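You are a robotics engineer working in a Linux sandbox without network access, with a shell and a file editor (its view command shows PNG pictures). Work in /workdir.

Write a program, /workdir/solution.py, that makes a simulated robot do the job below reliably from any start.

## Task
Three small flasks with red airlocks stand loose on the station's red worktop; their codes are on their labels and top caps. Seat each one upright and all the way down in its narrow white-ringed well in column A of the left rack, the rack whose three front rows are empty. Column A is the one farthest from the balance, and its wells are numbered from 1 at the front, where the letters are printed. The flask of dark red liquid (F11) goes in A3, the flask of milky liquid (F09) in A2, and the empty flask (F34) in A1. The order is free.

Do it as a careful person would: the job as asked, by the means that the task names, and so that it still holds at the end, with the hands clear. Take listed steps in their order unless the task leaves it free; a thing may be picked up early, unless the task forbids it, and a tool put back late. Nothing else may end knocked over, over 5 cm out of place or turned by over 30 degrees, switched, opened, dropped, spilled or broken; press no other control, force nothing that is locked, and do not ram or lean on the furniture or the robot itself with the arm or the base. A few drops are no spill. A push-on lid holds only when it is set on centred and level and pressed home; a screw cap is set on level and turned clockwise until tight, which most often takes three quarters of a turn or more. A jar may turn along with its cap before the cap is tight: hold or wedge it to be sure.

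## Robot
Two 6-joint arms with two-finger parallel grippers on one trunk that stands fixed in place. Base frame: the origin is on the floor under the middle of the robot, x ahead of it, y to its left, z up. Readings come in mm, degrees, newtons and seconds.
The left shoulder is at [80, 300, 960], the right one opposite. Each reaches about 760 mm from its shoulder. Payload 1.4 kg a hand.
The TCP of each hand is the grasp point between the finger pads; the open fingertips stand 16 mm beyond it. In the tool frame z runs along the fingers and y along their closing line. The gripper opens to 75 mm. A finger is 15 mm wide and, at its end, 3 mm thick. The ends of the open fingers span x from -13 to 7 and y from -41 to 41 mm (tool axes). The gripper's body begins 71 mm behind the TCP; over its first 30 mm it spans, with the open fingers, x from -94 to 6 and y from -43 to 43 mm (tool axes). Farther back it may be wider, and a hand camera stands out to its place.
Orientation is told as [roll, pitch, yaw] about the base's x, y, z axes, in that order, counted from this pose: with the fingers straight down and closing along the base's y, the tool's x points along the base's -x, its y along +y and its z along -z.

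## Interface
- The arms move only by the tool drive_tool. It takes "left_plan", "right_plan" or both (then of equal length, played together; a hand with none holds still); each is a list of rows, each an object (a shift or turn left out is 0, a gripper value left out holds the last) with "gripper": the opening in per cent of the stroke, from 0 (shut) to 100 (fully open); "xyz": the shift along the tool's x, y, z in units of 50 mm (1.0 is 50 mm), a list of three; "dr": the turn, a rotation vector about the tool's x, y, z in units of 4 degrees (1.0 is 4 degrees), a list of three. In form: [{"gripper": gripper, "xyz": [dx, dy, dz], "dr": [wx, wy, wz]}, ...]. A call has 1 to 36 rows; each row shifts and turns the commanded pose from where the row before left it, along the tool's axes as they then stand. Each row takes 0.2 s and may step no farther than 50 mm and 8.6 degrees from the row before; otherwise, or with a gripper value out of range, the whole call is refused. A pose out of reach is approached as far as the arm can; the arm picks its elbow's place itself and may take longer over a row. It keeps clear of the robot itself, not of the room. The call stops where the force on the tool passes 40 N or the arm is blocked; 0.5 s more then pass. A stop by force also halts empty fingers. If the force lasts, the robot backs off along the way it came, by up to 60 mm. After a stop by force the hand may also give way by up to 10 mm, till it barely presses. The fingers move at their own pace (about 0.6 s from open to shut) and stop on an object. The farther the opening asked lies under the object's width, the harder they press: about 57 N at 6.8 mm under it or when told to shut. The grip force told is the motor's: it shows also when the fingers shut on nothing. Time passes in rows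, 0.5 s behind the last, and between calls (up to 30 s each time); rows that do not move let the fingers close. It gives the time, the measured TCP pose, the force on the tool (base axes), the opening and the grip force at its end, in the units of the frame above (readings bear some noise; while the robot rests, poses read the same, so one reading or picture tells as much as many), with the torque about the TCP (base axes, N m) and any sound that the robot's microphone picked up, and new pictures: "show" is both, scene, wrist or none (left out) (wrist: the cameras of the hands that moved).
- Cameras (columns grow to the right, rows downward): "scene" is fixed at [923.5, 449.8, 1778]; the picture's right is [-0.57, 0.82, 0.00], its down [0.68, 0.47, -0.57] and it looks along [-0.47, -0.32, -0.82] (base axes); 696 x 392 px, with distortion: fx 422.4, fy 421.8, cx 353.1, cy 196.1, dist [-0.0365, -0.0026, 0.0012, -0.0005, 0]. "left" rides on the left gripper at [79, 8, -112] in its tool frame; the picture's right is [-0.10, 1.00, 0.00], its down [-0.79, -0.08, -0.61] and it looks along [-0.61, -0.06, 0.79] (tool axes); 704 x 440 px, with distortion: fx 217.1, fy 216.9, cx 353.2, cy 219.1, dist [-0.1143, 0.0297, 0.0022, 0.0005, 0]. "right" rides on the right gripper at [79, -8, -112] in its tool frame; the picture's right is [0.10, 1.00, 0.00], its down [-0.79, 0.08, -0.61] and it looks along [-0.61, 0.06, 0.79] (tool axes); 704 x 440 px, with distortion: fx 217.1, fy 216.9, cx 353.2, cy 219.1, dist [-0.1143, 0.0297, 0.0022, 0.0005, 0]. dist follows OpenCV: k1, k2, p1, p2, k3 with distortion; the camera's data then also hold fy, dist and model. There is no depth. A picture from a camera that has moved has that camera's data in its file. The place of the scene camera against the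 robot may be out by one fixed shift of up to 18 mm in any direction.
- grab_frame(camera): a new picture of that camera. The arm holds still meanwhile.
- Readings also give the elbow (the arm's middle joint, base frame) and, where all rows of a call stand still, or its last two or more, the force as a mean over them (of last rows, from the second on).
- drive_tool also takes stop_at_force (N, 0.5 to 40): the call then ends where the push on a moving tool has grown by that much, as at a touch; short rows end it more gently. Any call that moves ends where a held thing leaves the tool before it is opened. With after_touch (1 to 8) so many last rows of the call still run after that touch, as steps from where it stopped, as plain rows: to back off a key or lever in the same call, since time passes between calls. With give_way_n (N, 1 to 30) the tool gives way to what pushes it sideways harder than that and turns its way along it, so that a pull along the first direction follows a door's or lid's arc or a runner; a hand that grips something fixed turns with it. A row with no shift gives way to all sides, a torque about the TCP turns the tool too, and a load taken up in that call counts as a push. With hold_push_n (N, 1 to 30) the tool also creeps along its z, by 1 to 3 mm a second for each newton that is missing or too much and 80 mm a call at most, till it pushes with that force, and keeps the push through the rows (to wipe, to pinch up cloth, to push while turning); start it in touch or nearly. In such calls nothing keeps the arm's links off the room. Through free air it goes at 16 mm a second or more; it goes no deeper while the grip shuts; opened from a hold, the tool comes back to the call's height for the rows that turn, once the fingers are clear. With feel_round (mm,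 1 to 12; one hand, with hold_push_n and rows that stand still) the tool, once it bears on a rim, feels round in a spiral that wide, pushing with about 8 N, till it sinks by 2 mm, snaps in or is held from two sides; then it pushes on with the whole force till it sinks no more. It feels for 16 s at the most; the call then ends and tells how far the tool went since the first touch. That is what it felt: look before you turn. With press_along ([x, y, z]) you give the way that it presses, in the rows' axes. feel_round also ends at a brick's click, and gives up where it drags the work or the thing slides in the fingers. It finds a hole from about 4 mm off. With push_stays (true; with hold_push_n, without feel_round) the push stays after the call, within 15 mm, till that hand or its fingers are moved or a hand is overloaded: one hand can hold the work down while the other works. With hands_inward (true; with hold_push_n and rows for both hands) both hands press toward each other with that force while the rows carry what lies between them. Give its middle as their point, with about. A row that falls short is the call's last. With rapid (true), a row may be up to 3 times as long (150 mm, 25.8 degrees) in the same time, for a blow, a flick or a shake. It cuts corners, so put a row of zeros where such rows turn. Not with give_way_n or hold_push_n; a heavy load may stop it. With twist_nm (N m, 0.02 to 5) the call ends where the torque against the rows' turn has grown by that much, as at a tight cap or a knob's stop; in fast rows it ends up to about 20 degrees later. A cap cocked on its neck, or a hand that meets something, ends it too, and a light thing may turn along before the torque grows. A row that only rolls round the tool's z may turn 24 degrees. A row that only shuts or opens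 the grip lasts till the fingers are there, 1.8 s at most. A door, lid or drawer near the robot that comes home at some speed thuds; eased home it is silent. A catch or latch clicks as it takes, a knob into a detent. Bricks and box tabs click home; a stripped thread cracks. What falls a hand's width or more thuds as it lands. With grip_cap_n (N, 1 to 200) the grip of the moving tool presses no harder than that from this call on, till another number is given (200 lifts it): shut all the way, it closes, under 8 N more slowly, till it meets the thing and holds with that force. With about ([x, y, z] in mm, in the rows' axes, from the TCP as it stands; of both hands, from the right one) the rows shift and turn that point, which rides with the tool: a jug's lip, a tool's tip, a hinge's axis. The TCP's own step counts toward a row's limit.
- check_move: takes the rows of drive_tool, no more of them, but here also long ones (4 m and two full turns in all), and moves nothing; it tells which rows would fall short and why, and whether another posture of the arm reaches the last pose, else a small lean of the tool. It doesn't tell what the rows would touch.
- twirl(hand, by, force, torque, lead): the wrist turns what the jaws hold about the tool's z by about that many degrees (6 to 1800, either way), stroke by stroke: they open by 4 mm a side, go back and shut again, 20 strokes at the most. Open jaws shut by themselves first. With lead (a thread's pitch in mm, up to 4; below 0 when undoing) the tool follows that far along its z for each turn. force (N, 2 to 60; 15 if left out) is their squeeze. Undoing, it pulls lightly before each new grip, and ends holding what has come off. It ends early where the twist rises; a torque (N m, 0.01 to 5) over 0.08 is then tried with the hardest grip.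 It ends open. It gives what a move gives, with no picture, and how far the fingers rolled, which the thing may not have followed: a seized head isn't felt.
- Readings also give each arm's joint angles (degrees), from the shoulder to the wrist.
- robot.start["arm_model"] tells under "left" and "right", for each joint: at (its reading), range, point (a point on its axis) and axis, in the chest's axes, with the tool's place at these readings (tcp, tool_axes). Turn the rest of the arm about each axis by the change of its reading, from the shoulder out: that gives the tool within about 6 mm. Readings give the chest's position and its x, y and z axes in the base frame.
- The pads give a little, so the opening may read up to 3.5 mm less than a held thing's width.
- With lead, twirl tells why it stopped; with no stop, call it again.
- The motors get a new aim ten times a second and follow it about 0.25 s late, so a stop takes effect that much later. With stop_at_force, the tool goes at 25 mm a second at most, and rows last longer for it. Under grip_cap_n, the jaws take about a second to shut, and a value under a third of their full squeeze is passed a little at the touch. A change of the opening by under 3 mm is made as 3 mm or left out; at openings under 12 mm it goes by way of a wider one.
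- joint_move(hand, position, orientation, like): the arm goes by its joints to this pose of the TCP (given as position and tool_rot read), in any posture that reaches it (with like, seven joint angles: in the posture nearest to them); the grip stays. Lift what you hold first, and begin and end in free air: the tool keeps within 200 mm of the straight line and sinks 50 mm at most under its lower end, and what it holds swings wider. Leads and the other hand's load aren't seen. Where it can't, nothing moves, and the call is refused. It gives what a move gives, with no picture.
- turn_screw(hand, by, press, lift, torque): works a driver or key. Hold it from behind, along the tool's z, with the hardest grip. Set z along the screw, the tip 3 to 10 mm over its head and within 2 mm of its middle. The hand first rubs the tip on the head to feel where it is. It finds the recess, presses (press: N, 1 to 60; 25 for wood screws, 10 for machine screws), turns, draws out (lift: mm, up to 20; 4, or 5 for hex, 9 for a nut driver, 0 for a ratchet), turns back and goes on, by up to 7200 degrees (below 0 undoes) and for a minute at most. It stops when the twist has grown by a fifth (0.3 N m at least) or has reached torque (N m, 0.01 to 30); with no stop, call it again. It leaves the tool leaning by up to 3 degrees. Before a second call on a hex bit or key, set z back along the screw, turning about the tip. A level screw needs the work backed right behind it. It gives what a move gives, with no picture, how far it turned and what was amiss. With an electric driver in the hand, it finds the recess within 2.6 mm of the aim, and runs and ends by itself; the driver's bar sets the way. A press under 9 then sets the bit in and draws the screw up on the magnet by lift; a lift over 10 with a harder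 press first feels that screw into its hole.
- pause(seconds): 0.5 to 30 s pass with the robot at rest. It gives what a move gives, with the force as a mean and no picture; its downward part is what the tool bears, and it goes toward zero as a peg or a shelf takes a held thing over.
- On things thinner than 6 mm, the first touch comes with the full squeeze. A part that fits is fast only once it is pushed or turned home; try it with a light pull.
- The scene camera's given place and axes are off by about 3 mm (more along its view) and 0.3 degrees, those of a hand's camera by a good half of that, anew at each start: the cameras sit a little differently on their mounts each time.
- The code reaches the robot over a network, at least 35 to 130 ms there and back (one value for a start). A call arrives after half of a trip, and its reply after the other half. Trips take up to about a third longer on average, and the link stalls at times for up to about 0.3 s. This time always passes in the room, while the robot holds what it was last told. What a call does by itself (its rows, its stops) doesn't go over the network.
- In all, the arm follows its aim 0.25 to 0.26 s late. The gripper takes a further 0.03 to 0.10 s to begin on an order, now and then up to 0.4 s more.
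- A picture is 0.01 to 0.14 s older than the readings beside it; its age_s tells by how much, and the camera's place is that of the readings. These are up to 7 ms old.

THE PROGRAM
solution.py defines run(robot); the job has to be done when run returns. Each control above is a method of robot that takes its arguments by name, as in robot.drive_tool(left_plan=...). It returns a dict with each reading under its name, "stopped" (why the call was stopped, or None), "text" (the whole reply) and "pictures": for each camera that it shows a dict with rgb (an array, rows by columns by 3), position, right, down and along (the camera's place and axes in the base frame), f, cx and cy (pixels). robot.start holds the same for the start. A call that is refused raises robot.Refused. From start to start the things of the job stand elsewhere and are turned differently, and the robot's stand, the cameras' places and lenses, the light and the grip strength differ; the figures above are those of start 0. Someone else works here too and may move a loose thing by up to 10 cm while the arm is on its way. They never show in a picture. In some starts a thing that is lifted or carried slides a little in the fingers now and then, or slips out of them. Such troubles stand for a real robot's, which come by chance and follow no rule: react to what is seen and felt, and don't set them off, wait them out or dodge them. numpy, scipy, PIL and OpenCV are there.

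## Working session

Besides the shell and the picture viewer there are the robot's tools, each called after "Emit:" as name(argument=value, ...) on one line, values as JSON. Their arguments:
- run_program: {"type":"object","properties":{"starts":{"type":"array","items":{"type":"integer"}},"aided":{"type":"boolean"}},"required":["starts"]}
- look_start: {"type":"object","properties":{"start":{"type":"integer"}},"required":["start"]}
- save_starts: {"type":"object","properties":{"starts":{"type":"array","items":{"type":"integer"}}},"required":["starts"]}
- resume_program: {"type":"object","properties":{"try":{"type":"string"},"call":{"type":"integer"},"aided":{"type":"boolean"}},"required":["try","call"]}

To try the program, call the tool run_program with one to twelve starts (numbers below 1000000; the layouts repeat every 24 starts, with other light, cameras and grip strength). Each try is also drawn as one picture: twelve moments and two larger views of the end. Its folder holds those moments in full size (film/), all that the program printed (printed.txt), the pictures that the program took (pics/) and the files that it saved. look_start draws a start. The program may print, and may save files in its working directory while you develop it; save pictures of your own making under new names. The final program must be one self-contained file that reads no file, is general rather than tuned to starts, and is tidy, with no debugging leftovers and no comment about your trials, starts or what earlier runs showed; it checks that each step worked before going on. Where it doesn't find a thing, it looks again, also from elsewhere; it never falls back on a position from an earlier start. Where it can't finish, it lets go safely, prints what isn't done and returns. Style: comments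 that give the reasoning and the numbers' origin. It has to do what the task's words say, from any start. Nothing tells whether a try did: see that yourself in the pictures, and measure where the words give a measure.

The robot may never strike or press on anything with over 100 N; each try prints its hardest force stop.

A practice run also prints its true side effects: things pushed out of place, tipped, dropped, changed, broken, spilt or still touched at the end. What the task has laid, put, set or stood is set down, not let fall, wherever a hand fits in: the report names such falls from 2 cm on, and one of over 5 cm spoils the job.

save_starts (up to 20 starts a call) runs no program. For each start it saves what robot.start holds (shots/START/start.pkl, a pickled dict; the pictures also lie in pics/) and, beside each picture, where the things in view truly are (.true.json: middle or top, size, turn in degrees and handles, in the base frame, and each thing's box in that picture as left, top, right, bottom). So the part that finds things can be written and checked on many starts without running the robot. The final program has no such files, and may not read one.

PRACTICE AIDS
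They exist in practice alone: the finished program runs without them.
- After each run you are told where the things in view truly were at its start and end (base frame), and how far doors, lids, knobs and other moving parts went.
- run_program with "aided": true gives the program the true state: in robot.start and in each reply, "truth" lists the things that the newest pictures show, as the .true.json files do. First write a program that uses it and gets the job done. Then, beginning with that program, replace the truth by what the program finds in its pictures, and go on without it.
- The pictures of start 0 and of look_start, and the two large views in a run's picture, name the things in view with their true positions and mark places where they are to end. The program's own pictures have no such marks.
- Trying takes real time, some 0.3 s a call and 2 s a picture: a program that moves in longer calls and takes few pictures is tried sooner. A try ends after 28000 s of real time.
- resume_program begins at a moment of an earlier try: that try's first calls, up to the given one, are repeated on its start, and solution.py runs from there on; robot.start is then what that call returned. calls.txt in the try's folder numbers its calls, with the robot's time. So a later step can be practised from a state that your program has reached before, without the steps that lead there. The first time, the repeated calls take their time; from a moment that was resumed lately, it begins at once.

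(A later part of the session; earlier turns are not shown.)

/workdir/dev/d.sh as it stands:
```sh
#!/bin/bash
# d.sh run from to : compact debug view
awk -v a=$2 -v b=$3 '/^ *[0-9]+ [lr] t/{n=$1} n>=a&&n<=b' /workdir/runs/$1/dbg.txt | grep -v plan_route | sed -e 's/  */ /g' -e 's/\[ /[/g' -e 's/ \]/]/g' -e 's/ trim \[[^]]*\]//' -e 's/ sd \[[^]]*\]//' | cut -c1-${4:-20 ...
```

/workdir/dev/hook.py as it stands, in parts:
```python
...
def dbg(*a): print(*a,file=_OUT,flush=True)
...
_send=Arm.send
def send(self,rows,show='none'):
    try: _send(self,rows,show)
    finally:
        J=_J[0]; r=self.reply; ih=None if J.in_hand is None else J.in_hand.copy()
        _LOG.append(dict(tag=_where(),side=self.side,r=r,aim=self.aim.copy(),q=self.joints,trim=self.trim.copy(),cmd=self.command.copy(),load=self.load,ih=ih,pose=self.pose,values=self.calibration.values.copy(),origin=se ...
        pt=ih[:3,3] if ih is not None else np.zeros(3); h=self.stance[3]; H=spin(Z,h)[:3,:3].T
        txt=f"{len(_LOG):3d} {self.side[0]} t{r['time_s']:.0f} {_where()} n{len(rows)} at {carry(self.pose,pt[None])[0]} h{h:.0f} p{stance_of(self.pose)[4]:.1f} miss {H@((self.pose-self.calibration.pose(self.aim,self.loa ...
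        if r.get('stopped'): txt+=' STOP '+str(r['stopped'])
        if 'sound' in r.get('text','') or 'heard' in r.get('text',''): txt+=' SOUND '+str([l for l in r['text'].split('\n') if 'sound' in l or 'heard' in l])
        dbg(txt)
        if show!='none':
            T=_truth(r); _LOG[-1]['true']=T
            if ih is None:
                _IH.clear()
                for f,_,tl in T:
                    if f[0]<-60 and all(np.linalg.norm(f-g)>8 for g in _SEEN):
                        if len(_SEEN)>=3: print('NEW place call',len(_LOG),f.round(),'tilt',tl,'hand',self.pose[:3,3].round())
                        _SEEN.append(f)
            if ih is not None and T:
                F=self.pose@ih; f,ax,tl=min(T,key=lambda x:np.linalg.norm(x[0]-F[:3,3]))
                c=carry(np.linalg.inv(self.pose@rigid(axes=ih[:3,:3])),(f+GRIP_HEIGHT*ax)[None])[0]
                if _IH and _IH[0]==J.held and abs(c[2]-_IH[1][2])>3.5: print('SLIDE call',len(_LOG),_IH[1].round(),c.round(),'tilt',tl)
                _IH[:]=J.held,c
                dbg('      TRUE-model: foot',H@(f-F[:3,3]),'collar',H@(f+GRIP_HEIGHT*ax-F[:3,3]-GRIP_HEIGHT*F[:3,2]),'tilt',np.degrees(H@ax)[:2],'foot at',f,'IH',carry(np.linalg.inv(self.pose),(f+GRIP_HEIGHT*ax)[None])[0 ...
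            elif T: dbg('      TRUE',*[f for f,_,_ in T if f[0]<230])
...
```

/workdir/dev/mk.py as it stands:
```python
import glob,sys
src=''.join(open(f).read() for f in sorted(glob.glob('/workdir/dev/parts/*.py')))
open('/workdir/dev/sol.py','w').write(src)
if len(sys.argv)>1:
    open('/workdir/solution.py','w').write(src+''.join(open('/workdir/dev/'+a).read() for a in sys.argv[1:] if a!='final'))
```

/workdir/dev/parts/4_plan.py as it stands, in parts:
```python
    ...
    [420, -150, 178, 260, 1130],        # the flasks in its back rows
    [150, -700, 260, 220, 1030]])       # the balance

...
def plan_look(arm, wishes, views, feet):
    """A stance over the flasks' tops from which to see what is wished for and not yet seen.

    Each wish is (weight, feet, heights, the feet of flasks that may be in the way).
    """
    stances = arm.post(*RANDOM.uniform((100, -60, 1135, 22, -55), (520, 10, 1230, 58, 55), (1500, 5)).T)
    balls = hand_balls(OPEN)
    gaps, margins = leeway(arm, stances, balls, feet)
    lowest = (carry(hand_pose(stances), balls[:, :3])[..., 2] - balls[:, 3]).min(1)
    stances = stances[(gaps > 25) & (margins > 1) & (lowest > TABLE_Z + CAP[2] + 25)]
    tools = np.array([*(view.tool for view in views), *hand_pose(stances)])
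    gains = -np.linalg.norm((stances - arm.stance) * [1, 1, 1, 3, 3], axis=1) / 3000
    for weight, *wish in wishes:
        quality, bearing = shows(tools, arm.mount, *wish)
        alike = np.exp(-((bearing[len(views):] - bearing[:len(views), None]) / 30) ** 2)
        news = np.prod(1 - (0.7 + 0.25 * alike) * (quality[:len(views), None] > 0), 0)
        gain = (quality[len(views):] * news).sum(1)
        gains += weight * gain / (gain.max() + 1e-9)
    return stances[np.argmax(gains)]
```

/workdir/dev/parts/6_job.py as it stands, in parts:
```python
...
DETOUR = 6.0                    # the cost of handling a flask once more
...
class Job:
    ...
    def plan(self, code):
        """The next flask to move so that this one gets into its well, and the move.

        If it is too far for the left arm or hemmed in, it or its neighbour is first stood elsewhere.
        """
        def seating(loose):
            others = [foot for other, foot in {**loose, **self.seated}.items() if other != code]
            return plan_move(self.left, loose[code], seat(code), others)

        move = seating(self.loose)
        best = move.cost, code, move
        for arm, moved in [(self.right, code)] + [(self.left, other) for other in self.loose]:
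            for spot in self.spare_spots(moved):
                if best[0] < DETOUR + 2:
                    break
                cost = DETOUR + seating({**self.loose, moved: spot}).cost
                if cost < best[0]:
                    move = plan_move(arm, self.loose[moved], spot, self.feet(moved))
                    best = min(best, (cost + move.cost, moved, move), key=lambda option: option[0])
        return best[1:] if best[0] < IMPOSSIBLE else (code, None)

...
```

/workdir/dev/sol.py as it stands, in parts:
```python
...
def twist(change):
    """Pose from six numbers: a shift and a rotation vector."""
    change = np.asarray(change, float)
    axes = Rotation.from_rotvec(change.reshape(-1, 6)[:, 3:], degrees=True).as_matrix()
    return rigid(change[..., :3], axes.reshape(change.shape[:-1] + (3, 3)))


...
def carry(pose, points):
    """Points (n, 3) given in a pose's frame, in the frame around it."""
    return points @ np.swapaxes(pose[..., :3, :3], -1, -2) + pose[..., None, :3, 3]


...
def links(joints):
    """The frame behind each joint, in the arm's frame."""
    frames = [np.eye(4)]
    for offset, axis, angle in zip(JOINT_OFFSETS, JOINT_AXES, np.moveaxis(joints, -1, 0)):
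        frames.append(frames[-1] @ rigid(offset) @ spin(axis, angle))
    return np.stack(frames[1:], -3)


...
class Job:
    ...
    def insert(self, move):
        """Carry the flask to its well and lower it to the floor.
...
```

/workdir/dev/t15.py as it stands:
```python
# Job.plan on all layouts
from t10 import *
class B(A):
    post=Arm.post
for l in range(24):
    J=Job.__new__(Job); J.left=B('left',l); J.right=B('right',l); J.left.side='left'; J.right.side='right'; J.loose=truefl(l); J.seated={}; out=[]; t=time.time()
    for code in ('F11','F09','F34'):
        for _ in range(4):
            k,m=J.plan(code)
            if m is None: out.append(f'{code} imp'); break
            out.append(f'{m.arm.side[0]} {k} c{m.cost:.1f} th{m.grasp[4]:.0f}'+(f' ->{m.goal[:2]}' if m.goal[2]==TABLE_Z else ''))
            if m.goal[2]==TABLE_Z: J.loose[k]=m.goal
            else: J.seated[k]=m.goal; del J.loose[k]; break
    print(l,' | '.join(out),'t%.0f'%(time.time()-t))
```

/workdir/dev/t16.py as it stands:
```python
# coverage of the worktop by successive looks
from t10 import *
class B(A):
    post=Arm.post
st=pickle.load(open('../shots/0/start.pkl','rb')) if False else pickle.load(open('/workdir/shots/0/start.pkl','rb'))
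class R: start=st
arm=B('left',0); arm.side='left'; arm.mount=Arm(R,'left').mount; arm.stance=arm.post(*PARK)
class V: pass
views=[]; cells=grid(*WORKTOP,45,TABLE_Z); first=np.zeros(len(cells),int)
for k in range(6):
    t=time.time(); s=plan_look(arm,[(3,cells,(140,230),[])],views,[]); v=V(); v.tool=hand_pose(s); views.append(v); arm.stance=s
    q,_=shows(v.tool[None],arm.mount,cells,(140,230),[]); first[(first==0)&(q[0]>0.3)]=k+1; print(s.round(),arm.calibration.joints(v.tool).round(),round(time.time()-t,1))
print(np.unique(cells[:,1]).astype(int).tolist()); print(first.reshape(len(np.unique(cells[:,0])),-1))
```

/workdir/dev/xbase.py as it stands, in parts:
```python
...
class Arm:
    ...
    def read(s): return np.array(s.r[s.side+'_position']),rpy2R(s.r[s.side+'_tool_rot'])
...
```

Emit:
run_program(starts=[10,11,12,14,15,16,17,18], aided=true)

```text
start 10: the program ran to its end; ended at 179 s after 117 calls; force stops 0; side effects: none; picture: runs/018_start10/film.png
truly, at the start (base frame, mm): small fermentation flask middle [610.0, -7.0, 939.0], turned -131.0 degrees; small fermentation flask middle [531.0, 83.0, 939.0], turned 6.0 degrees; left rack well A2 top [631.0, 402.0, 893.0], turned -45.0 degrees; small fermentation flask middle [438.0, 201.0, 939.0], turned -59.0 degrees; left rack well A1 top [569.0, 339.0, 893.0], turned -45.0 degrees; airlock middle [448.0, 207.0, 1041.0], turned -59.0 degrees; vent cap middle [448.0, 207.0, 1076.0], turned -59.0 degrees; left rack cable middle [536.0, 468.0, 907.0]; airlock middle [530.0, 94.0, 1044.0], turned 6.0 degrees; vent cap middle [530.0, 94.0, 1082.0], turned 6.0 degrees; airlock middle [618.0, -14.0, 1041.0], turned -131.0 degrees; vent cap middle [618.0, -14.0, 1077.0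], turned -131.0 degrees
truly, at the end (base frame, mm): small fermentation flask middle [686.0, 472.0, 972.0], turned -113.0 degrees; small fermentation flask middle [640.0, 394.0, 972.0], turned 30.0 degrees; small fermentation flask middle [564.0, 330.0, 972.0], turned -42.0 degrees; left rack well A1 top [569.0, 339.0, 893.0], turned -45.0 degrees; vent cap middle [571.0, 338.0, 1109.0], turned -42.0 degrees; airlock middle [571.0, 338.0, 1074.0], turned -42.0 degrees; vent cap middle [634.0, 404.0, 1115.0], turned 30.0 degrees; airlock middle [634.0, 404.0, 1077.0], turned 30.0 degrees; left coolant valve middle [451.0, 425.0, 890.0], turned to 0.0 degrees (shut 0.0, open 90.0); left rack cable middle [536.0, 468.0, 907.0]; vent cap middle [696.0, 467.0, 1110.0], turned -113.0 degrees; airlock middle [696.0, 467.0, 1074.0], turned -113.0 degrees
truly, parts that move: left coolant valve turns from 0 (shut) to 90 (open) degrees: 0 at the start, 0 to 0 on the way, 0 at the end; balance tare key slides from 0 (shut) to 2 (open) mm: -0 at the start, -0 to -0 on the way, -0 at the end; balance power key slides from 0 (shut) to 2 (open) mm: -0 at the start, -0 to -0 on the way, -0 at the end

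start 11: the program ran to its end; ended at 179 s after 118 calls; force stops 0; side effects: none; picture: runs/018_start11/film.png
truly, at the start (base frame, mm): small fermentation flask middle [594.0, -78.0, 939.0], turned -66.0 degrees; small fermentation flask middle [357.0, 57.0, 939.0], turned -20.0 degrees; left rack well A2 top [596.0, 367.0, 893.0], turned -45.0 degrees; small fermentation flask middle [377.0, 211.0, 939.0], turned -60.0 degrees; left rack well A1 top [533.0, 304.0, 893.0], turned -45.0 degrees; left coolant valve middle [416.0, 390.0, 890.0], turned to 0.0 degrees (shut 0.0, open 90.0); airlock middle [387.0, 217.0, 1041.0], turned -60.0 degrees; vent cap middle [387.0, 217.0, 1076.0], turned -60.0 degrees; airlock middle [604.0, -74.0, 1041.0], turned -66.0 degrees; airlock middle [361.0, 68.0, 1044.0], turned -20.0 degrees; vent cap middle [604.0, -74.0, 1077.0], turned -66.0 degrees; vent cap middle [361.0, 68.0, 1082.0], turned -20.0 degrees
truly, at the end (base frame, mm): small fermentation flask middle [660.0, 418.0, 972.0], turned -10.0 degrees; small fermentation flask middle [604.0, 357.0, 972.0], turned 24.0 degrees; small fermentation flask middle [528.0, 295.0, 972.0], turned -45.0 degrees; left rack well A1 top [533.0, 304.0, 893.0], turned -45.0 degrees; vent cap middle [536.0, 303.0, 1109.0], turned -45.0 degrees; airlock middle [536.0, 303.0, 1074.0], turned -45.0 degrees; vent cap middle [599.0, 367.0, 1115.0], turned 24.0 degrees; airlock middle [599.0, 367.0, 1077.0], turned 24.0 degrees; left coolant valve middle [416.0, 390.0, 890.0], turned to 0.0 degrees (shut 0.0, open 90.0); left rack cable middle [500.0, 433.0, 907.0]; vent cap middle [662.0, 429.0, 1110.0], turned -10.0 degrees; airlock middle [662.0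, 429.0, 1074.0], turned -10.0 degrees
truly, parts that move: left coolant valve turns from 0 (shut) to 90 (open) degrees: 0 at the start, 0 to 0 on the way, 0 at the end; balance tare key slides from 0 (shut) to 2 (open) mm: -0 at the start, -0 to -0 on the way, -0 at the end; balance power key slides from 0 (shut) to 2 (open) mm: -0 at the start, -0 to -0 on the way, -0 at the end

start 12: the program ran to its end; ended at 175 s after 115 calls; force stops 0; side effects: none; picture: runs/018_start12/film.png
truly, at the start (base frame, mm): small fermentation flask middle [651.0, 20.0, 939.0], turned 44.0 degrees; left rack well A3 top [659.0, 430.0, 893.0], turned -45.0 degrees; small fermentation flask middle [379.0, 29.0, 939.0], turned -22.0 degrees; left rack well A2 top [596.0, 367.0, 893.0], turned -45.0 degrees; small fermentation flask middle [521.0, 140.0, 939.0], turned -70.0 degrees; left rack well A1 top [533.0, 304.0, 893.0], turned -45.0 degrees; left coolant valve middle [416.0, 390.0, 890.0], turned to 0.0 degrees (shut 0.0, open 90.0); left rack cable middle [500.0, 433.0, 907.0]; airlock middle [383.0, 40.0, 1044.0], turned -22.0 degrees; airlock middle [531.0, 144.0, 1041.0], turned -70.0 degrees; vent cap middle [531.0, 144.0, 1076.0], turned -70.0 degrees; vent cap middle [383.0, 40.0, 1082.0], turned -22.0 degrees; airlock middle [643.0, 28.0, 1041.0], turned 44.0 degrees
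truly, at the end (base frame, mm): small fermentation flask middle [671.0, 427.0, 972.0], turned 65.0 degrees; small fermentation flask middle [604.0, 356.0, 972.0], turned 23.0 degrees; small fermentation flask middle [527.0, 296.0, 972.0], turned -51.0 degrees; left rack well A1 top [533.0, 304.0, 893.0], turned -45.0 degrees; vent cap middle [536.0, 303.0, 1109.0], turned -51.0 degrees; airlock middle [536.0, 303.0, 1074.0], turned -51.0 degrees; vent cap middle [599.0, 367.0, 1115.0], turned 23.0 degrees; airlock middle [599.0, 367.0, 1077.0], turned 23.0 degrees; left coolant valve middle [416.0, 390.0, 890.0], turned to 0.0 degrees (shut 0.0, open 90.0); left rack cable middle [500.0, 433.0, 907.0]; vent cap middle [661.0, 432.0, 1110.0], turned 65.0 degrees; airlock middle [661.0, 432.0, 1074.0], turned 65.0 degrees
truly, parts that move: left coolant valve turns from 0 (shut) to 90 (open) degrees: 0 at the start, 0 to 0 on the way, 0 at the end; balance tare key slides from 0 (shut) to 2 (open) mm: -0 at the start, -0 to -0 on the way, -0 at the end; balance power key slides from 0 (shut) to 2 (open) mm: -0 at the start, -0 to -0 on the way, -0 at the end

start 14: the program ran to its end; ended at 186 s after 120 calls; force stops 0; side effects: none; picture: runs/018_start14/film.png
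truly, at the start (base frame, mm): small fermentation flask middle [523.0, -47.0, 939.0], turned -86.0 degrees; left rack well A3 top [694.0, 465.0, 893.0], turned -45.0 degrees; small fermentation flask middle [562.0, 87.0, 939.0], turned -163.0 degrees; left rack well A2 top [631.0, 402.0, 893.0], turned -45.0 degrees; small fermentation flask middle [444.0, 197.0, 939.0], turned -105.0 degrees; left rack well A1 top [569.0, 339.0, 893.0], turned -45.0 degrees; left coolant valve middle [451.0, 425.0, 890.0], turned to 0.0 degrees (shut 0.0, open 90.0); airlock middle [455.0, 194.0, 1041.0], turned -105.0 degrees; vent cap middle [455.0, 194.0, 1076.0], turned -105.0 degrees; left rack cable middle [536.0, 468.0, 907.0]; airlock middle [534.0, -46.0, 1041.0], turned -86.0 degrees; vent cap middle [534.0, -46.0, 1077.0], turned -86.0 degrees; airlock middle [566.0, 76.0, 1044.0], turned -163.0 degrees; vent cap middle [566.0, 76.0, 1082.0], turned -163.0 degrees
truly, at the end (base frame, mm): small fermentation flask middle [690.0, 457.0, 972.0], turned -36.0 degrees; small fermentation flask middle [626.0, 412.0, 972.0], turned -139.0 degrees; small fermentation flask middle [560.0, 340.0, 972.0], turned -86.0 degrees; left rack well A1 top [569.0, 339.0, 893.0], turned -45.0 degrees; vent cap middle [571.0, 341.0, 1109.0], turned -86.0 degrees; airlock middle [571.0, 341.0, 1074.0], turned -86.0 degrees; vent cap middle [634.0, 404.0, 1115.0], turned -139.0 degrees; airlock middle [634.0, 404.0, 1077.0], turned -139.0 degrees; left coolant valve middle [451.0, 425.0, 890.0], turned to 0.0 degrees (shut 0.0, open 90.0); left rack cable middle [536.0, 468.0, 907.0]; vent cap middle [696.0, 466.0, 1110.0], turned -36.0 degrees; airlock middle [696.0, 466.0, 1074.0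], turned -36.0 degrees
truly, parts that move: left coolant valve turns from 0 (shut) to 90 (open) degrees: 0 at the start, 0 to 0 on the way, 0 at the end; balance tare key slides from 0 (shut) to 2 (open) mm: -0 at the start, -0 to -0 on the way, -0 at the end; balance power key slides from 0 (shut) to 2 (open) mm: -0 at the start, -0 to -0 on the way, -0 at the end

start 15: the program ran to its end; ended at 186 s after 123 calls; force stops 0; side effects: none; picture: runs/018_start15/film.png
truly, at the start (base frame, mm): small fermentation flask middle [561.0, -107.0, 939.0], turned 135.0 degrees; left rack well A3 top [659.0, 430.0, 893.0], turned -45.0 degrees; small fermentation flask middle [460.0, 77.0, 939.0], turned -124.0 degrees; left rack well A2 top [596.0, 367.0, 893.0], turned -45.0 degrees; small fermentation flask middle [351.0, 206.0, 939.0], turned -83.0 degrees; left rack well A1 top [533.0, 304.0, 893.0], turned -45.0 degrees; left coolant valve middle [416.0, 390.0, 890.0], turned to 0.0 degrees (shut 0.0, open 90.0); left rack cable middle [500.0, 433.0, 907.0]; airlock middle [362.0, 208.0, 1041.0], turned -83.0 degrees; vent cap middle [362.0, 208.0, 1076.0], turned -83.0 degrees; airlock middle [553.0, -115.0, 1041.0], turned 135.0 degrees; vent cap middle [553.0, -115.0, 1077.0], turned 135.0 degrees; airlock middle [470.0, 71.0, 1044.0], turned -124.0 degrees; vent cap middle [470.0, 71.0, 1082.0], turned -124.0 degrees
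truly, at the end (base frame, mm): small fermentation flask middle [661.0, 441.0, 972.0], turned -178.0 degrees; small fermentation flask middle [588.0, 368.0, 972.0], turned -93.0 degrees; small fermentation flask middle [525.0, 298.0, 972.0], turned -66.0 degrees; left rack well A1 top [533.0, 304.0, 893.0], turned -45.0 degrees; vent cap middle [536.0, 303.0, 1109.0], turned -66.0 degrees; airlock middle [536.0, 303.0, 1074.0], turned -66.0 degrees; vent cap middle [599.0, 367.0, 1115.0], turned -93.0 degrees; airlock middle [599.0, 367.0, 1077.0], turned -93.0 degrees; left coolant valve middle [416.0, 390.0, 890.0], turned to 0.0 degrees (shut 0.0, open 90.0); left rack cable middle [500.0, 433.0, 907.0]; vent cap middle [662.0, 430.0, 1110.0], turned -178.0 degrees; airlock middle [662.0, 430.0, 1074.0], turned -178.0 degrees
truly, parts that move: left coolant valve turns from 0 (shut) to 90 (open) degrees: 0 at the start, 0 to 0 on the way, 0 at the end; balance tare key slides from 0 (shut) to 2 (open) mm: -0 at the start, -0 to -0 on the way, -0 at the end; balance power key slides from 0 (shut) to 2 (open) mm: -0 at the start, -0 to -0 on the way, -0 at the end

start 16: the program ran to its end; ended at 242 s after 154 calls; force stops 0; side effects: none; picture: runs/018_start16/film.png
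truly, at the start (base frame, mm): small fermentation flask middle [494.0, -15.0, 939.0], turned -43.0 degrees; small fermentation flask middle [545.0, 96.0, 939.0], turned -88.0 degrees; left rack well A2 top [596.0, 367.0, 893.0], turned -45.0 degrees; small fermentation flask middle [287.0, 144.0, 939.0], turned 38.0 degrees; left rack well A1 top [533.0, 304.0, 893.0], turned -45.0 degrees; airlock middle [280.0, 153.0, 1041.0], turned 38.0 degrees; left rack cable middle [500.0, 433.0, 907.0]; vent cap middle [280.0, 153.0, 1076.0], turned 38.0 degrees; airlock middle [502.0, -7.0, 1041.0], turned -43.0 degrees; airlock middle [556.0, 97.0, 1044.0], turned -88.0 degrees; vent cap middle [502.0, -7.0, 1077.0], turned -43.0 degrees; vent cap middle [556.0, 97.0, 1082.0], turned -88.0 degrees
truly, at the end (base frame, mm): small fermentation flask middle [662.0, 419.0, 972.0], turned 4.0 degrees; small fermentation flask middle [589.0, 361.0, 972.0], turned -59.0 degrees; small fermentation flask middle [546.0, 301.0, 972.0], turned 72.0 degrees; left rack well A1 top [533.0, 304.0, 893.0], turned -45.0 degrees; vent cap middle [535.0, 305.0, 1109.0], turned 72.0 degrees; airlock middle [535.0, 305.0, 1074.0], turned 72.0 degrees; vent cap middle [599.0, 367.0, 1115.0], turned -59.0 degrees; airlock middle [599.0, 367.0, 1077.0], turned -59.0 degrees; left coolant valve middle [416.0, 390.0, 890.0], turned to 0.0 degrees (shut 0.0, open 90.0); left rack cable middle [500.0, 433.0, 907.0]; vent cap middle [661.0, 431.0, 1110.0], turned 4.0 degrees; airlock middle [661.0, 431.0, 1074.0], turned 4.0 degrees
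truly, parts that move: left coolant valve turns from 0 (shut) to 90 (open) degrees: 0 at the start, 0 to 0 on the way, 0 at the end; balance tare key slides from 0 (shut) to 2 (open) mm: -0 at the start, -0 to -0 on the way, -0 at the end; balance power key slides from 0 (shut) to 2 (open) mm: -0 at the start, -0 to -0 on the way, -0 at the end
the left arm stopped: stopped in row 8 (left hand): the arm was blocked; the commanded pose is now the measured one
the left arm stopped: stopped in row 6 (left hand): the arm was blocked (forearm on something outside); the commanded pose is now the measured one
the left arm stopped: stopped in row 4 (left hand): the arm was blocked; the commanded pose is now the measured one
the left arm stopped: stopped in row 4 (left hand): the arm was blocked; the commanded pose is now the measured one
the left arm stopped: stopped in row 4 (left hand): the arm was blocked; the commanded pose is now the measured one

start 17: the program ran to its end; ended at 187 s after 122 calls; force stops 0; side effects: none; picture: runs/018_start17/film.png
truly, at the start (base frame, mm): small fermentation flask middle [588.0, 15.0, 939.0], turned -39.0 degrees; small fermentation flask middle [450.0, 55.0, 939.0], turned 162.0 degrees; small fermentation flask middle [380.0, 168.0, 939.0], turned 15.0 degrees; airlock middle [377.0, 179.0, 1041.0], turned 15.0 degrees; left rack cable middle [500.0, 433.0, 907.0]; vent cap middle [377.0, 179.0, 1076.0], turned 15.0 degrees; airlock middle [447.0, 44.0, 1044.0], turned 162.0 degrees; vent cap middle [447.0, 44.0, 1082.0], turned 162.0 degrees; airlock middle [595.0, 24.0, 1041.0], turned -39.0 degrees; vent cap middle [595.0, 24.0, 1077.0], turned -39.0 degrees
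truly, at the end (base frame, mm): small fermentation flask middle [665.0, 421.0, 972.0], turned 20.0 degrees; small fermentation flask middle [594.0, 380.0, 972.0], turned -163.0 degrees; small fermentation flask middle [542.0, 294.0, 972.0], turned 36.0 degrees; left rack well A1 top [533.0, 304.0, 893.0], turned -45.0 degrees; vent cap middle [535.0, 303.0, 1109.0], turned 36.0 degrees; airlock middle [535.0, 303.0, 1074.0], turned 36.0 degrees; vent cap middle [598.0, 369.0, 1115.0], turned -163.0 degrees; airlock middle [598.0, 369.0, 1077.0], turned -163.0 degrees; left coolant valve middle [416.0, 390.0, 890.0], turned to 0.0 degrees (shut 0.0, open 90.0); left rack cable middle [500.0, 433.0, 907.0]; vent cap middle [661.0, 432.0, 1110.0], turned 20.0 degrees; airlock middle [661.0, 432.0, 1074.0], turned 20.0 degrees
truly, parts that move: left coolant valve turns from 0 (shut) to 90 (open) degrees: 0 at the start, 0 to 0 on the way, 0 at the end; balance tare key slides from 0 (shut) to 2 (open) mm: -0 at the start, -0 to -0 on the way, -0 at the end; balance power key slides from 0 (shut) to 2 (open) mm: -0 at the start, -0 to -0 on the way, -0 at the end

start 18: the program ran to its end; ended at 182 s after 122 calls; force stops 0; side effects: none; picture: runs/018_start18/film.png
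truly, at the start (base frame, mm): small fermentation flask middle [564.0, -84.0, 939.0], turned 178.0 degrees; left rack well A3 top [659.0, 430.0, 893.0], turned -45.0 degrees; small fermentation flask middle [446.0, 110.0, 939.0], turned -176.0 degrees; left rack well A2 top [596.0, 367.0, 893.0], turned -45.0 degrees; small fermentation flask middle [416.0, 246.0, 939.0], turned -117.0 degrees; left rack well A1 top [533.0, 304.0, 893.0], turned -45.0 degrees; left coolant valve middle [416.0, 390.0, 890.0], turned to 0.0 degrees (shut 0.0, open 90.0); left rack cable middle [500.0, 433.0, 907.0]; airlock middle [426.0, 241.0, 1041.0], turned -117.0 degrees; vent cap middle [426.0, 241.0, 1076.0], turned -117.0 degrees; airlock middle [564.0, -95.0, 1041.0], turned 178.0 degrees; vent cap middle [564.0, -95.0, 1077.0], turned 178.0 degrees; airlock middle [447.0, 99.0, 1044.0], turned -176.0 degrees; vent cap middle [447.0, 99.0, 1082.0], turned -176.0 degrees
truly, at the end (base frame, mm): small fermentation flask middle [654.0, 437.0, 972.0], turned -133.0 degrees; small fermentation flask middle [591.0, 376.0, 972.0], turned -140.0 degrees; small fermentation flask middle [525.0, 308.0, 972.0], turned -107.0 degrees; left rack well A1 top [533.0, 304.0, 893.0], turned -45.0 degrees; vent cap middle [536.0, 305.0, 1109.0], turned -107.0 degrees; airlock middle [536.0, 305.0, 1074.0], turned -107.0 degrees; vent cap middle [598.0, 367.0, 1115.0], turned -140.0 degrees; airlock middle [598.0, 367.0, 1077.0], turned -140.0 degrees; left coolant valve middle [416.0, 390.0, 890.0], turned to 0.0 degrees (shut 0.0, open 90.0); left rack cable middle [500.0, 433.0, 907.0]; vent cap middle [662.0, 429.0, 1110.0], turned -133.0 degrees; airlock middle [662.0, 429.0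, 1074.0], turned -133.0 degrees
truly, parts that move: left coolant valve turns from 0 (shut) to 90 (open) degrees: 0 at the start, 0 to 0 on the way, 0 at the end; balance tare key slides from 0 (shut) to 2 (open) mm: -0 at the start, -0 to -0 on the way, -0 at the end; balance power key slides from 0 (shut) to 2 (open) mm: -0 at the start, -0 to -0 on the way, -0 at the end
```

```bash
cd /workdir; n=$(grep STOP runs/018_start16/dbg.txt | head -1 | awk '{print $1}'); grep STOP runs/018_start16/dbg.txt | awk '{printf "%s ",$1}'; echo; dev/d.sh 018_start16 $((n-3)) $((n+22)) 200 | grep -v "rack n"; grep -A1 -B1 "plan_route" runs/018_start16/dbg.txt | grep -B1 STOP | cut -c1-200; cat runs/016_start3/printed.txt
```

```text
 1 r t2 start n5 at [393.8 -300. 994.9] h0 p90.5 miss [-2.6 -0.6 0.5] lag 3 e [-0.1 -0.2 0.3 0.3 0. -0.2] w75.1
 2 r t5 start n12 at [318.1 -299.6 1200.1] h0 p48.0 miss [-1.9 -0.1 0.1] lag 4 e [0. -0.3 0.2 0.1 0.1 0.2] w75.1
 3 l t6 start n5 at [303.4 298.6 995.6] h-1 p89.9 miss [-2.9 -0.4 0.9] lag 4 e [-0.1 -0.5 0.4 0.3 -0. 0.] w75.1
 4 l t9 start n12 at [317.4 299. 1200.] h-0 p48.1 miss [-2.6 0. -0.] lag 4 e [0.2 -0.4 0.2 0.3 0.2 -0.2] w75.1
 5 l t11 start n4 at [322.1 299.5 1196.9] h-0 p48.8 miss [2.1 -0.5 -3.1] lag 1 e [0.1 0.6 0. 0.1 0.4 0.1] w75.1
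 6 l t12 start n1 at [322.1 299.2 1197.5] h-0 p48.7 miss [2.1 -0.8 -2.5] lag 3 e [-0.1 0.6 -0.1 0.2 0.2 0.1] w75.1
 7 l t12 start n1 at [322.1 299.2 1197.5] h-0 p48.6 miss [2.1 -0.8 -2.5] lag 3 e [-0.1 0.5 0. 0. 0.2 0.1] w75.1
 8 l t16 start/travel n9 at [18.7 99.2 1171.7] h-32 p39.4 miss [-1. 0. 1.] lag 3 e [-0. -0.2 0.1 0. -0.1 -0.1] w75.1
 9 l t17 start/travel n1 at [19. 98.9 1172.5] h-32 p39.3 miss [-0.6 -0. 1.8] lag 0 e [-0.1 -0.1 -0.2 0.1 -0.2 -0.1] w75.1
 10 l t17 start n1 at [19.1 99.2 1172.5] h-32 p39.3 miss [-0.7 0.3 1.8] lag 0 e [-0. -0.1 -0.2 0.1 -0.1 -0.1] w75.1
 TRUE [-130.8 -163. 859.5] [-285.8 71.8 859.5]
 11 l t20 start/travel n6 at [99.5 35.4 1145.3] h-33 p30.0 miss [-1.3 0.3 0.6] lag 5 e [0. -0.2 -0. 0.3 -0. 0.2] w75.1
 12 l t20 start/travel n1 at [99.9 35.4 1145.5] h-33 p29.8 miss [-0.8 0.5 0.8] lag 1 e [0. -0.2 0.2 -0.1 0. 0.2] w75.1
 13 l t21 start/travel n1 at [99.9 35.3 1145.7] h-33 p29.8 miss [-0.9 0.4 1.] lag 1 e [-0. -0.2 0.1 -0. -0.1 0.1] w75.1
 14 l t22 start n1 at [99.9 35.3 1145.7] h-33 p29.8 miss [-0.9 0.4 1.] lag 1 e [-0. -0.2 0.1 -0. -0.1 0.1] w75.1
 TRUE
 plan_look [-198.0, 46.0, 1162.0, -114.0, 32.0]
 15 l t27 step/survey/travel n20 at [-195.9 48.2 1160.6] h-114 p31.6 miss [-2.5 0.7 -1.5] lag 4 e [0.5 -0.2 0.5 0. 0.1 0.3] w75.1
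 16 l t28 step/survey/travel n1 at [-196.4 48.2 1160.6] h-114 p31.6 miss [-2.3 0.2 -1.5] lag 3 e [0.5 -0.2 0.5 0.1 0.1 0.3] w75.1
 17 l t29 step/survey n1 at [-196.5 48.1 1160.6] h-114 p31.6 miss [-2.2 0.2 -1.5] lag 3 e [0.4 -0.2 0.5 0.1 0.1 0.3] w75.1
 TRUE [-285.8 71.8 859.5] [-130.8 -163. 859.5] [-242.3 -197.1 859.5]
 spot_flasks [([-244.0, -196.0, 860.0], [67.0]), ([-132.0, -160.0, 860.0], [59.0]), ([-296.0, 60.0, 860.0], [29.0])]
 body_colour [-0.47999998927116394, 0.30000001192092896]
 body_colour None
 plan_look [-312.0, 68.0, 1155.0, -47.0, 36.0]
 18 l t33 step/survey/travel n14 at [-312.3 67.4 1154.1] h-47 p36.2 miss [0.4 -1.1 -0.7] lag 2 e [0.1 0. 0.1 -0.3 0.3 0.2] w75.1
 19 l t34 step/survey/travel n1 at [-312.1 66.9 1154.5] h-47 p36.1 miss [0.8 -1.3 -0.3] lag 2 e [0.2 -0. 0.2 -0.6 0.4 0.4] w75.1
 20 l t34 step/survey n1 at [-312. 67. 1154.5] h-47 p36.1 miss [0.8 -1.2 -0.3] lag 2 e [0.2 -0. 0.1 -0.5 0.3 0.2] w75.1
 TRUE [-285.8 71.8 859.5] [-242.3 -197.1 859.5] [-130.8 -163. 859.5]
 spot_flasks [([-244.0, -196.0, 860.0], [67.0, 61.0]), ([-132.0, -160.0, 860.0], [59.0, 58.0]), ([-296.0, 60.0, 860.0], [29.0, 0.0])]
 body_colour [-0.49000000953674316, 0.2800000011920929]
 body_colour [0.38999998569488525, 0.6899999976158142]
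 plan_look [-278.0, 185.0, 1152.0, -73.0, 33.0]
 21 l t38 step/survey/travel n8 at [-284.6 161.9 1151.] h-68 p34.7 miss [0.1 -0.1 0.] lag 1 e [-0. 0. 0. -0. -0. -0.] w75.1
 22 l t39 recover n4 at [-289.3 172.5 1180.] h-68 p34.9 miss [1. -0.5 -0.] lag 2 e [0.2 0.3 -0.2 0. 0.4 0.4] w75.1
 plan_look [-390.0, 34.0, 1164.0, -47.0, 26.0]
```

View /workdir/runs/018_start16/film.png

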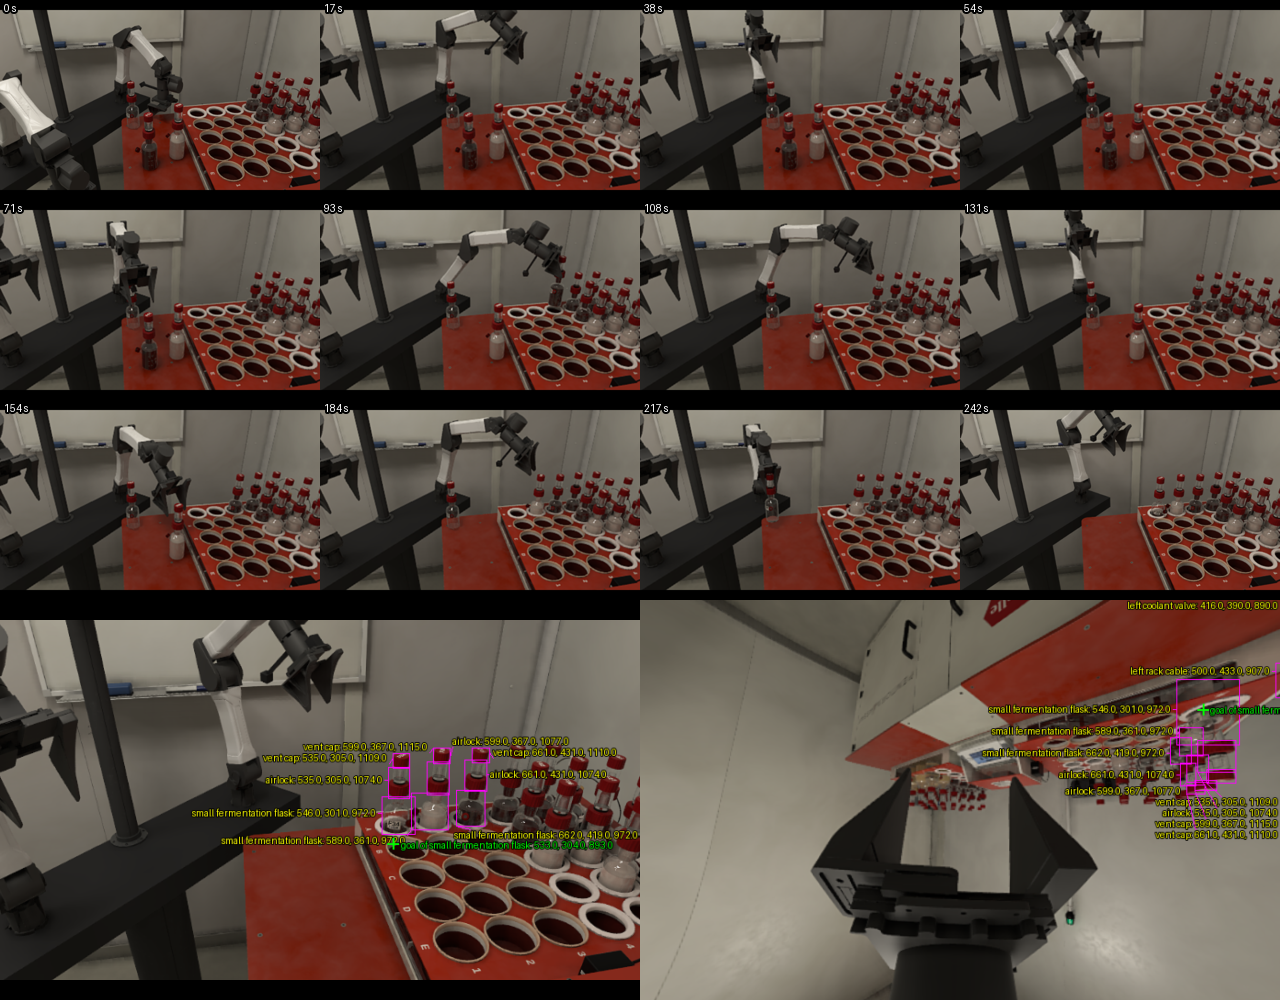

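```bash
cd /workdir; grep -n -i "block" runs/018_start16/calls.txt | cut -c1-250 | head; python - <<'E'
import pickle,sys,glob,numpy as np
sys.path.insert(0,'dev')
from sol import *
np.set_printoptions(precision=0,suppress=True,linewidth=200)
L=pickle.load(open('runs/018_start16/log.pkl','rb'))
for i,e in enumerate(L):
    if i+1<len(L) and L[i+1]['tag']=='recover':
        F=e['origin']@twist(e['values'][:6]); E=F@links(e['q'])[2]
        print(i+1,e['tag'],'q',e['q'],'elbow base',e['r']['left_elbow'],'rack: elbow',E[:3,3],'kink',carry(E,np.array([[-60,0,0.]]))[0],'force',e['r']['left_ft_force'])
# extremes of the elbow in all runs
for f in sorted(glob.glob('runs/01[678]*/log.pkl')):
    L=pickle.load(open(f,'rb')); P=[]
    for e in L[8:]:
        if e['side']=='left': E=e['origin']@twist(e['values'][:6])@links(e['q'])[2]; P.append(np.r_[carry(E,np.array([[-60,0,0.]]))[0],e['q'][:2]])
    P=np.array(P); print(f[5:16],P[P[:,0].argmin()],P[P[:,1].argmax()])
E
```

```text
21 step/survey/travel q [-36. -45. 103.  67. -10.  -5.] elbow base [-75.0, 398.0, 1147.0] rack: elbow [-364.  496. 1146.] kink [-370.  528. 1196.] force [-0.1, -0.4, -1.8]
72 step/survey/travel q [-51. -51. 105.  71. -30. -17.] elbow base [-57.2, 441.9, 1127.0] rack: elbow [-322.  514. 1125.] kink [-319.  549. 1173.] force [-1.2, -0.8, 0.3]
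74 step/survey/travel q [-45. -46.  96.  75. -23. -13.] elbow base [-60.0, 420.9, 1143.0] rack: elbow [-339.  501. 1140.] kink [-340.  540. 1186.] force [-4.6, -4.1, 2.7]
76 step/survey/travel q [-38. -45.  98.  72. -11.  -6.] elbow base [-72.0, 402.0, 1146.2] rack: elbow [-361.  497. 1143.] kink [-366.  533. 1191.] force [-3.9, -2.9, 0.6]
78 step/survey/travel q [-23. -46.  99.  73.   7.   6.] elbow base [-94.9, 367.9, 1144.0] rack: elbow [-402.  488. 1141.] kink [-415.  522. 1189.] force [-1.0, -2.7, 0.0]
016_start2/ [-380.  375. 1267.   -1.  -12.] [-347.  482. 1214.  -38.  -38.]
016_start3/ [-386.  379. 1259.   -0.  -12.] [-376.  477. 1225.  -30.  -31.]
016_start4/ [-396.  386. 1265.    1.  -12.] [-384.  481. 1234.  -30.  -30.]
016_start5/ [-388.  386. 1264.   -1.  -13.] [-373.  482. 1232.  -32.  -31.]
016_start6/ [-412.  410. 1263.   -7.  -22.] [-385.  491. 1230.  -35.  -32.]
016_start7/ [-390.  384. 1263.    0.  -12.] [-379.  481. 1230.  -31.  -30.]
016_start8/ [-393.  386. 1265.   -1.  -12.] [-382.  482. 1232.  -31.  -30.]
016_start9/ [-400.  389. 1264.   -0.  -13.] [-386.  486. 1230.  -31.  -31.]
017_start13 [-386.  437. 1254.  -20.  -24.] [-359.  489. 1221.  -37.  -40.]
017_start21 [-447.  482. 1203.   -9.  -41.] [-439.  506. 1186.  -15.  -47.]
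017_start4/ [-477.  488. 1195.   -4.  -44.] [-338.  539. 1195.  -47.  -43.]
017_start6/ [-524.  426. 1210.   18.  -40.] [-433.  515. 1207.  -21.  -41.]
018_start10 [-475.  430. 1244.   -2.  -31.] [-474.  430. 1244.   -2.  -31.]
018_start11 [-454.  414. 1247.   11.  -30.] [-390.  419. 1263.  -15.  -22.]
018_start12 [-450.  426. 1236.    5.  -33.] [-450.  426. 1236.    5.  -33.]
018_start14 [-496.  435. 1234.    2.  -34.] [-496.  435. 1234.    2.  -34.]
018_start15 [-423.  382. 1259.   14.  -22.] [-421.  481. 1215.  -17.  -39.]
018_start16 [-460.  502. 1186.  -10.  -47.] [-319.  549. 1173.  -51.  -51.]
018_start17 [-446.  448. 1217.   -2.  -37.] [-446.  448. 1217.   -2.  -37.]
018_start18 [-449.  436. 1235.    3.  -34.] [-449.  436. 1235.    3.  -34.]
```

```bash
cd /workdir; python - <<'E'
p='dev/parts/4_plan.py'; s=open(p).read()
s=s.replace('''    [150, -700, 260, 220, 1030]])       # the balance''','''    [150, -700, 260, 220, 1030],        # the balance
    [0, 1030, 2000, 500, 3000]])        # the wall to the left, which a folded arm's elbow can reach''')
s=s.replace("RANDOM.uniform((100, -60, 1135, 22, -55), (520, 10, 1230, 58, 55), (1500, 5))","RANDOM.uniform((130, -65, 1135, 22, -75), (520, 25, 1230, 58, 65), (3000, 5))")
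open(p,'w').write(s)
p='dev/hook.py'; s=open(p).read()
s=s.replace("""    try: _send(self,rows,show)
""","""    try: _send(self,rows,show)
    except Trouble as t: dbg('      STOP',t); raise
""")
open(p,'w').write(s)
E
python dev/mk.py hook.py; cd dev; python t16.py; python t15.py
```

```text
[-310.   87. 1173.  -62.   35.] [-55. -28.  93.  66. -30. -23.] 0.1
[-294.  182. 1147.  -88.   34.] [  2. -47. 103.  77.  36.  28.] 0.0
[-156.  -90. 1164. -114.   30.] [-8. 24. 46. 69. 49. 41.] 0.0
[-201.  199. 1141.  -64.   42.] [ 18. -35.  98.  76.  26.  26.] 0.0
[-404. -124. 1175.  -54.   22.] [-68.  15.  63.  50. -53. -32.] 0.0
[-394.  173. 1139.  -96.   41.] [-81. -41. 101.  76. -22. -21.] 0.1
[-520, -475, -430, -385, -340, -295, -250, -205, -160, -115, -70, -25, 20, 65, 110, 155, 200]
[[5 5 3 3 1 1 1 1 1 1 1 2 2 2 2 6 0]
 [5 3 3 3 1 1 1 1 1 1 1 1 2 2 2 6 0]
 [5 3 3 3 1 1 1 1 1 1 1 1 2 2 2 6 0]
 [5 3 3 3 1 1 1 1 1 1 1 1 1 2 2 4 0]
 [3 3 3 3 3 1 1 1 1 1 1 1 1 2 2 4 0]
 [3 3 3 3 3 1 1 1 1 1 1 1 1 1 2 4 4]
 [3 3 3 3 3 1 1 1 1 1 1 1 1 1 4 4 4]
 [3 3 3 3 3 3 1 1 1 1 1 1 1 1 0 4 4]]
0 l F11 c1.9 th25 | l F09 c0.1 th35 | l F34 c0.0 th40 t0
1 l F11 c1.3 th25 | l F09 c5.4 th30 | l F34 c0.0 th40 t0
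2 l F11 c2.8 th25 | l F09 c0.3 th35 | l F34 c0.1 th40 t0
3 l F11 c4.2 th25 | l F09 c0.2 th35 | l F34 c0.0 th40 t0
4 r F11 c0.5 th30 ->[-130. -140.] | l F11 c1.2 th25 | l F09 c0.1 th35 | l F34 c0.2 th40 t1
5 l F11 c1.2 th25 | l F09 c0.1 th35 | l F34 c0.0 th40 t0
6 l F11 c1.2 th25 | l F09 c0.1 th35 | l F34 c0.0 th40 t0
7 l F11 c1.2 th25 | l F09 c0.1 th35 | l F34 c0.0 th40 t0
8 l F11 c3.4 th15 | l F09 c4.2 th35 | l F34 c0.0 th40 t0
9 l F11 c8.1 th10 | l F09 c0.1 th35 | l F34 c0.0 th40 t3
10 l F11 c4.1 th15 | l F09 c0.6 th30 | l F34 c0.0 th40 t0
11 l F11 c1.3 th25 | l F09 c0.1 th35 | l F34 c0.0 th40 t0
12 l F11 c1.6 th25 | l F09 c0.1 th35 | l F34 c0.0 th40 t0
13 r F11 c2.8 th15 ->[-130.   60.] | l F11 c1.2 th25 | l F09 c0.1 th35 | l F34 c0.0 th40 t3
14 l F11 c3.4 th15 | l F09 c0.7 th30 | l F34 c0.0 th40 t0
15 l F11 c1.2 th25 | l F09 c0.1 th35 | l F34 c0.0 th40 t0
16 l F11 c1.2 th25 | l F09 c0.1 th35 | l F34 c0.2 th40 t0
17 l F11 c1.7 th25 | l F09 c0.1 th35 | l F34 c0.0 th40 t0
18 l F11 c1.2 th25 | l F09 c0.1 th35 | l F34 c0.0 th40 t0
19 l F11 c1.2 th25 | l F09 c0.9 th35 | l F34 c0.0 th40 t0
20 l F11 c1.8 th20 | l F09 c0.8 th35 | l F34 c0.0 th40 t0
21 r F11 c2.0 th20 ->[-280. -290.] | l F11 c1.2 th25 | l F09 c0.5 th35 | l F34 c0.0 th40 t4
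22 l F11 c7.1 th25 | l F09 c0.1 th35 | l F34 c0.0 th40 t0
23 F11 imp | F09 imp | l F34 c1.8 th20 t6
```

```bash
cd /workdir; python - <<'E'
p='dev/parts/6_job.py'; s=open(p).read()
s=s.replace("cost = DETOUR + seating({**self.loose, moved: spot}).cost","cost = DETOUR + np.linalg.norm(spot - self.loose[moved]) / 300 + seating({**self.loose, moved: spot}).cost")
open(p,'w').write(s)
E
cat > dev/t17.py <<'E'
import pickle,sys,glob,numpy as np
np.set_printoptions(precision=0,suppress=True,linewidth=200)
for f in sorted(sum((glob.glob(f'/workdir/runs/{a}/log.pkl') for a in sys.argv[1:]),[])):
    L=pickle.load(open(f,'rb')); seen=[]; out=[]
    for i,e in enumerate(L):
        for p,ax,tl in e.get('true',[]):
            if p[0]<-60 and p[2]<864 and not (e['ih'] is not None and np.linalg.norm(p-(e['pose']@e['ih'])[:3,3])<30):
                k=[s for s in seen if np.linalg.norm(s[0]-p)<8]
                if k: k[0][2]=i+1; k[0][4]=e['r']['time_s']
                else: seen.append([p,i+1,i+1,e['r']['time_s'],e['r']['time_s']])
    if len(seen)>3: print(f[14:26],*[f'{s[0][:2]} calls {s[1]}-{s[2]} t{s[3]:.0f}-{s[4]:.0f} |' for s in seen])
E
python dev/t17.py '01[4-8]*'
```

```text
017_start13/ [-165.  -76.] calls 11-140 t18-220 | [-286. -186.] calls 11-107 t18-170 | [-146. -413.] calls 29-41 t48-64 | [-268.   13.] calls 57-75 t92-119 |
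017_start21/ [-208.  -92.] calls 10-133 t17-208 | [-281.   16.] calls 10-168 t17-258 | [-145. -384.] calls 18-40 t28-65 | [-273. -291.] calls 55-89 t86-138 |
017_start4/l [-264.   78.] calls 11-277 t18-426 | [-268. -315.] calls 11-133 t18-198 | [-241. -213.] calls 18-86 t28-133 | [-179. -200.] calls 101-226 t153-348 |
```

```bash
cd /workdir; cat runs/014_start3/printed.txt; grep "TRUE \[" runs/014_start3/dbg.txt | uniq | head -20 | cut -c1-120; python dev/mk.py hook.py
```

```text
F09 is not where it was
F09 sticks in its well
      TRUE [-174.6  -13.2  859.5] [-196.8 -155.3  859.5] [-134.2 -268.   859.5]
      TRUE [-174.6  -13.2  859.5] [-196.8 -155.3  859.5]
      TRUE [-174.6  -13.2  859.5] [-196.8 -155.3  859.5] [-134.2 -268.   859.5]
      TRUE [-134.2 -268.   859.5] [-196.8 -155.3  859.5] [-174.6  -13.2  859.5]
      TRUE [179.3   0.2 892.5]
      TRUE [-174.6  -13.2  859.5] [-196.8 -155.3  859.5] [179.3   0.2 892.5]
      TRUE [-174.6  -13.2  859.5] [-196.8 -155.3  859.5]
      TRUE [-174.6  -13.2  859.5] [179.3   0.2 892.5] [-196.8 -155.3  859.5]
      TRUE [-196.8 -155.3  859.5] [-174.6  -13.2  859.5] [179.3   0.2 892.5]
      TRUE [-174.6  -13.2  859.5] [-196.8 -155.3  859.5] [179.3   0.2 892.5]
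      TRUE [-174.6  -13.2  859.5] [-196.8 -155.3  859.5]
      TRUE [-174.6  -13.2  859.5] [179.3   0.2 892.5] [-196.8 -155.3  859.5]
      TRUE [-196.8 -155.3  859.5] [-174.6  -13.2  859.5] [179.3   0.2 892.5]
```

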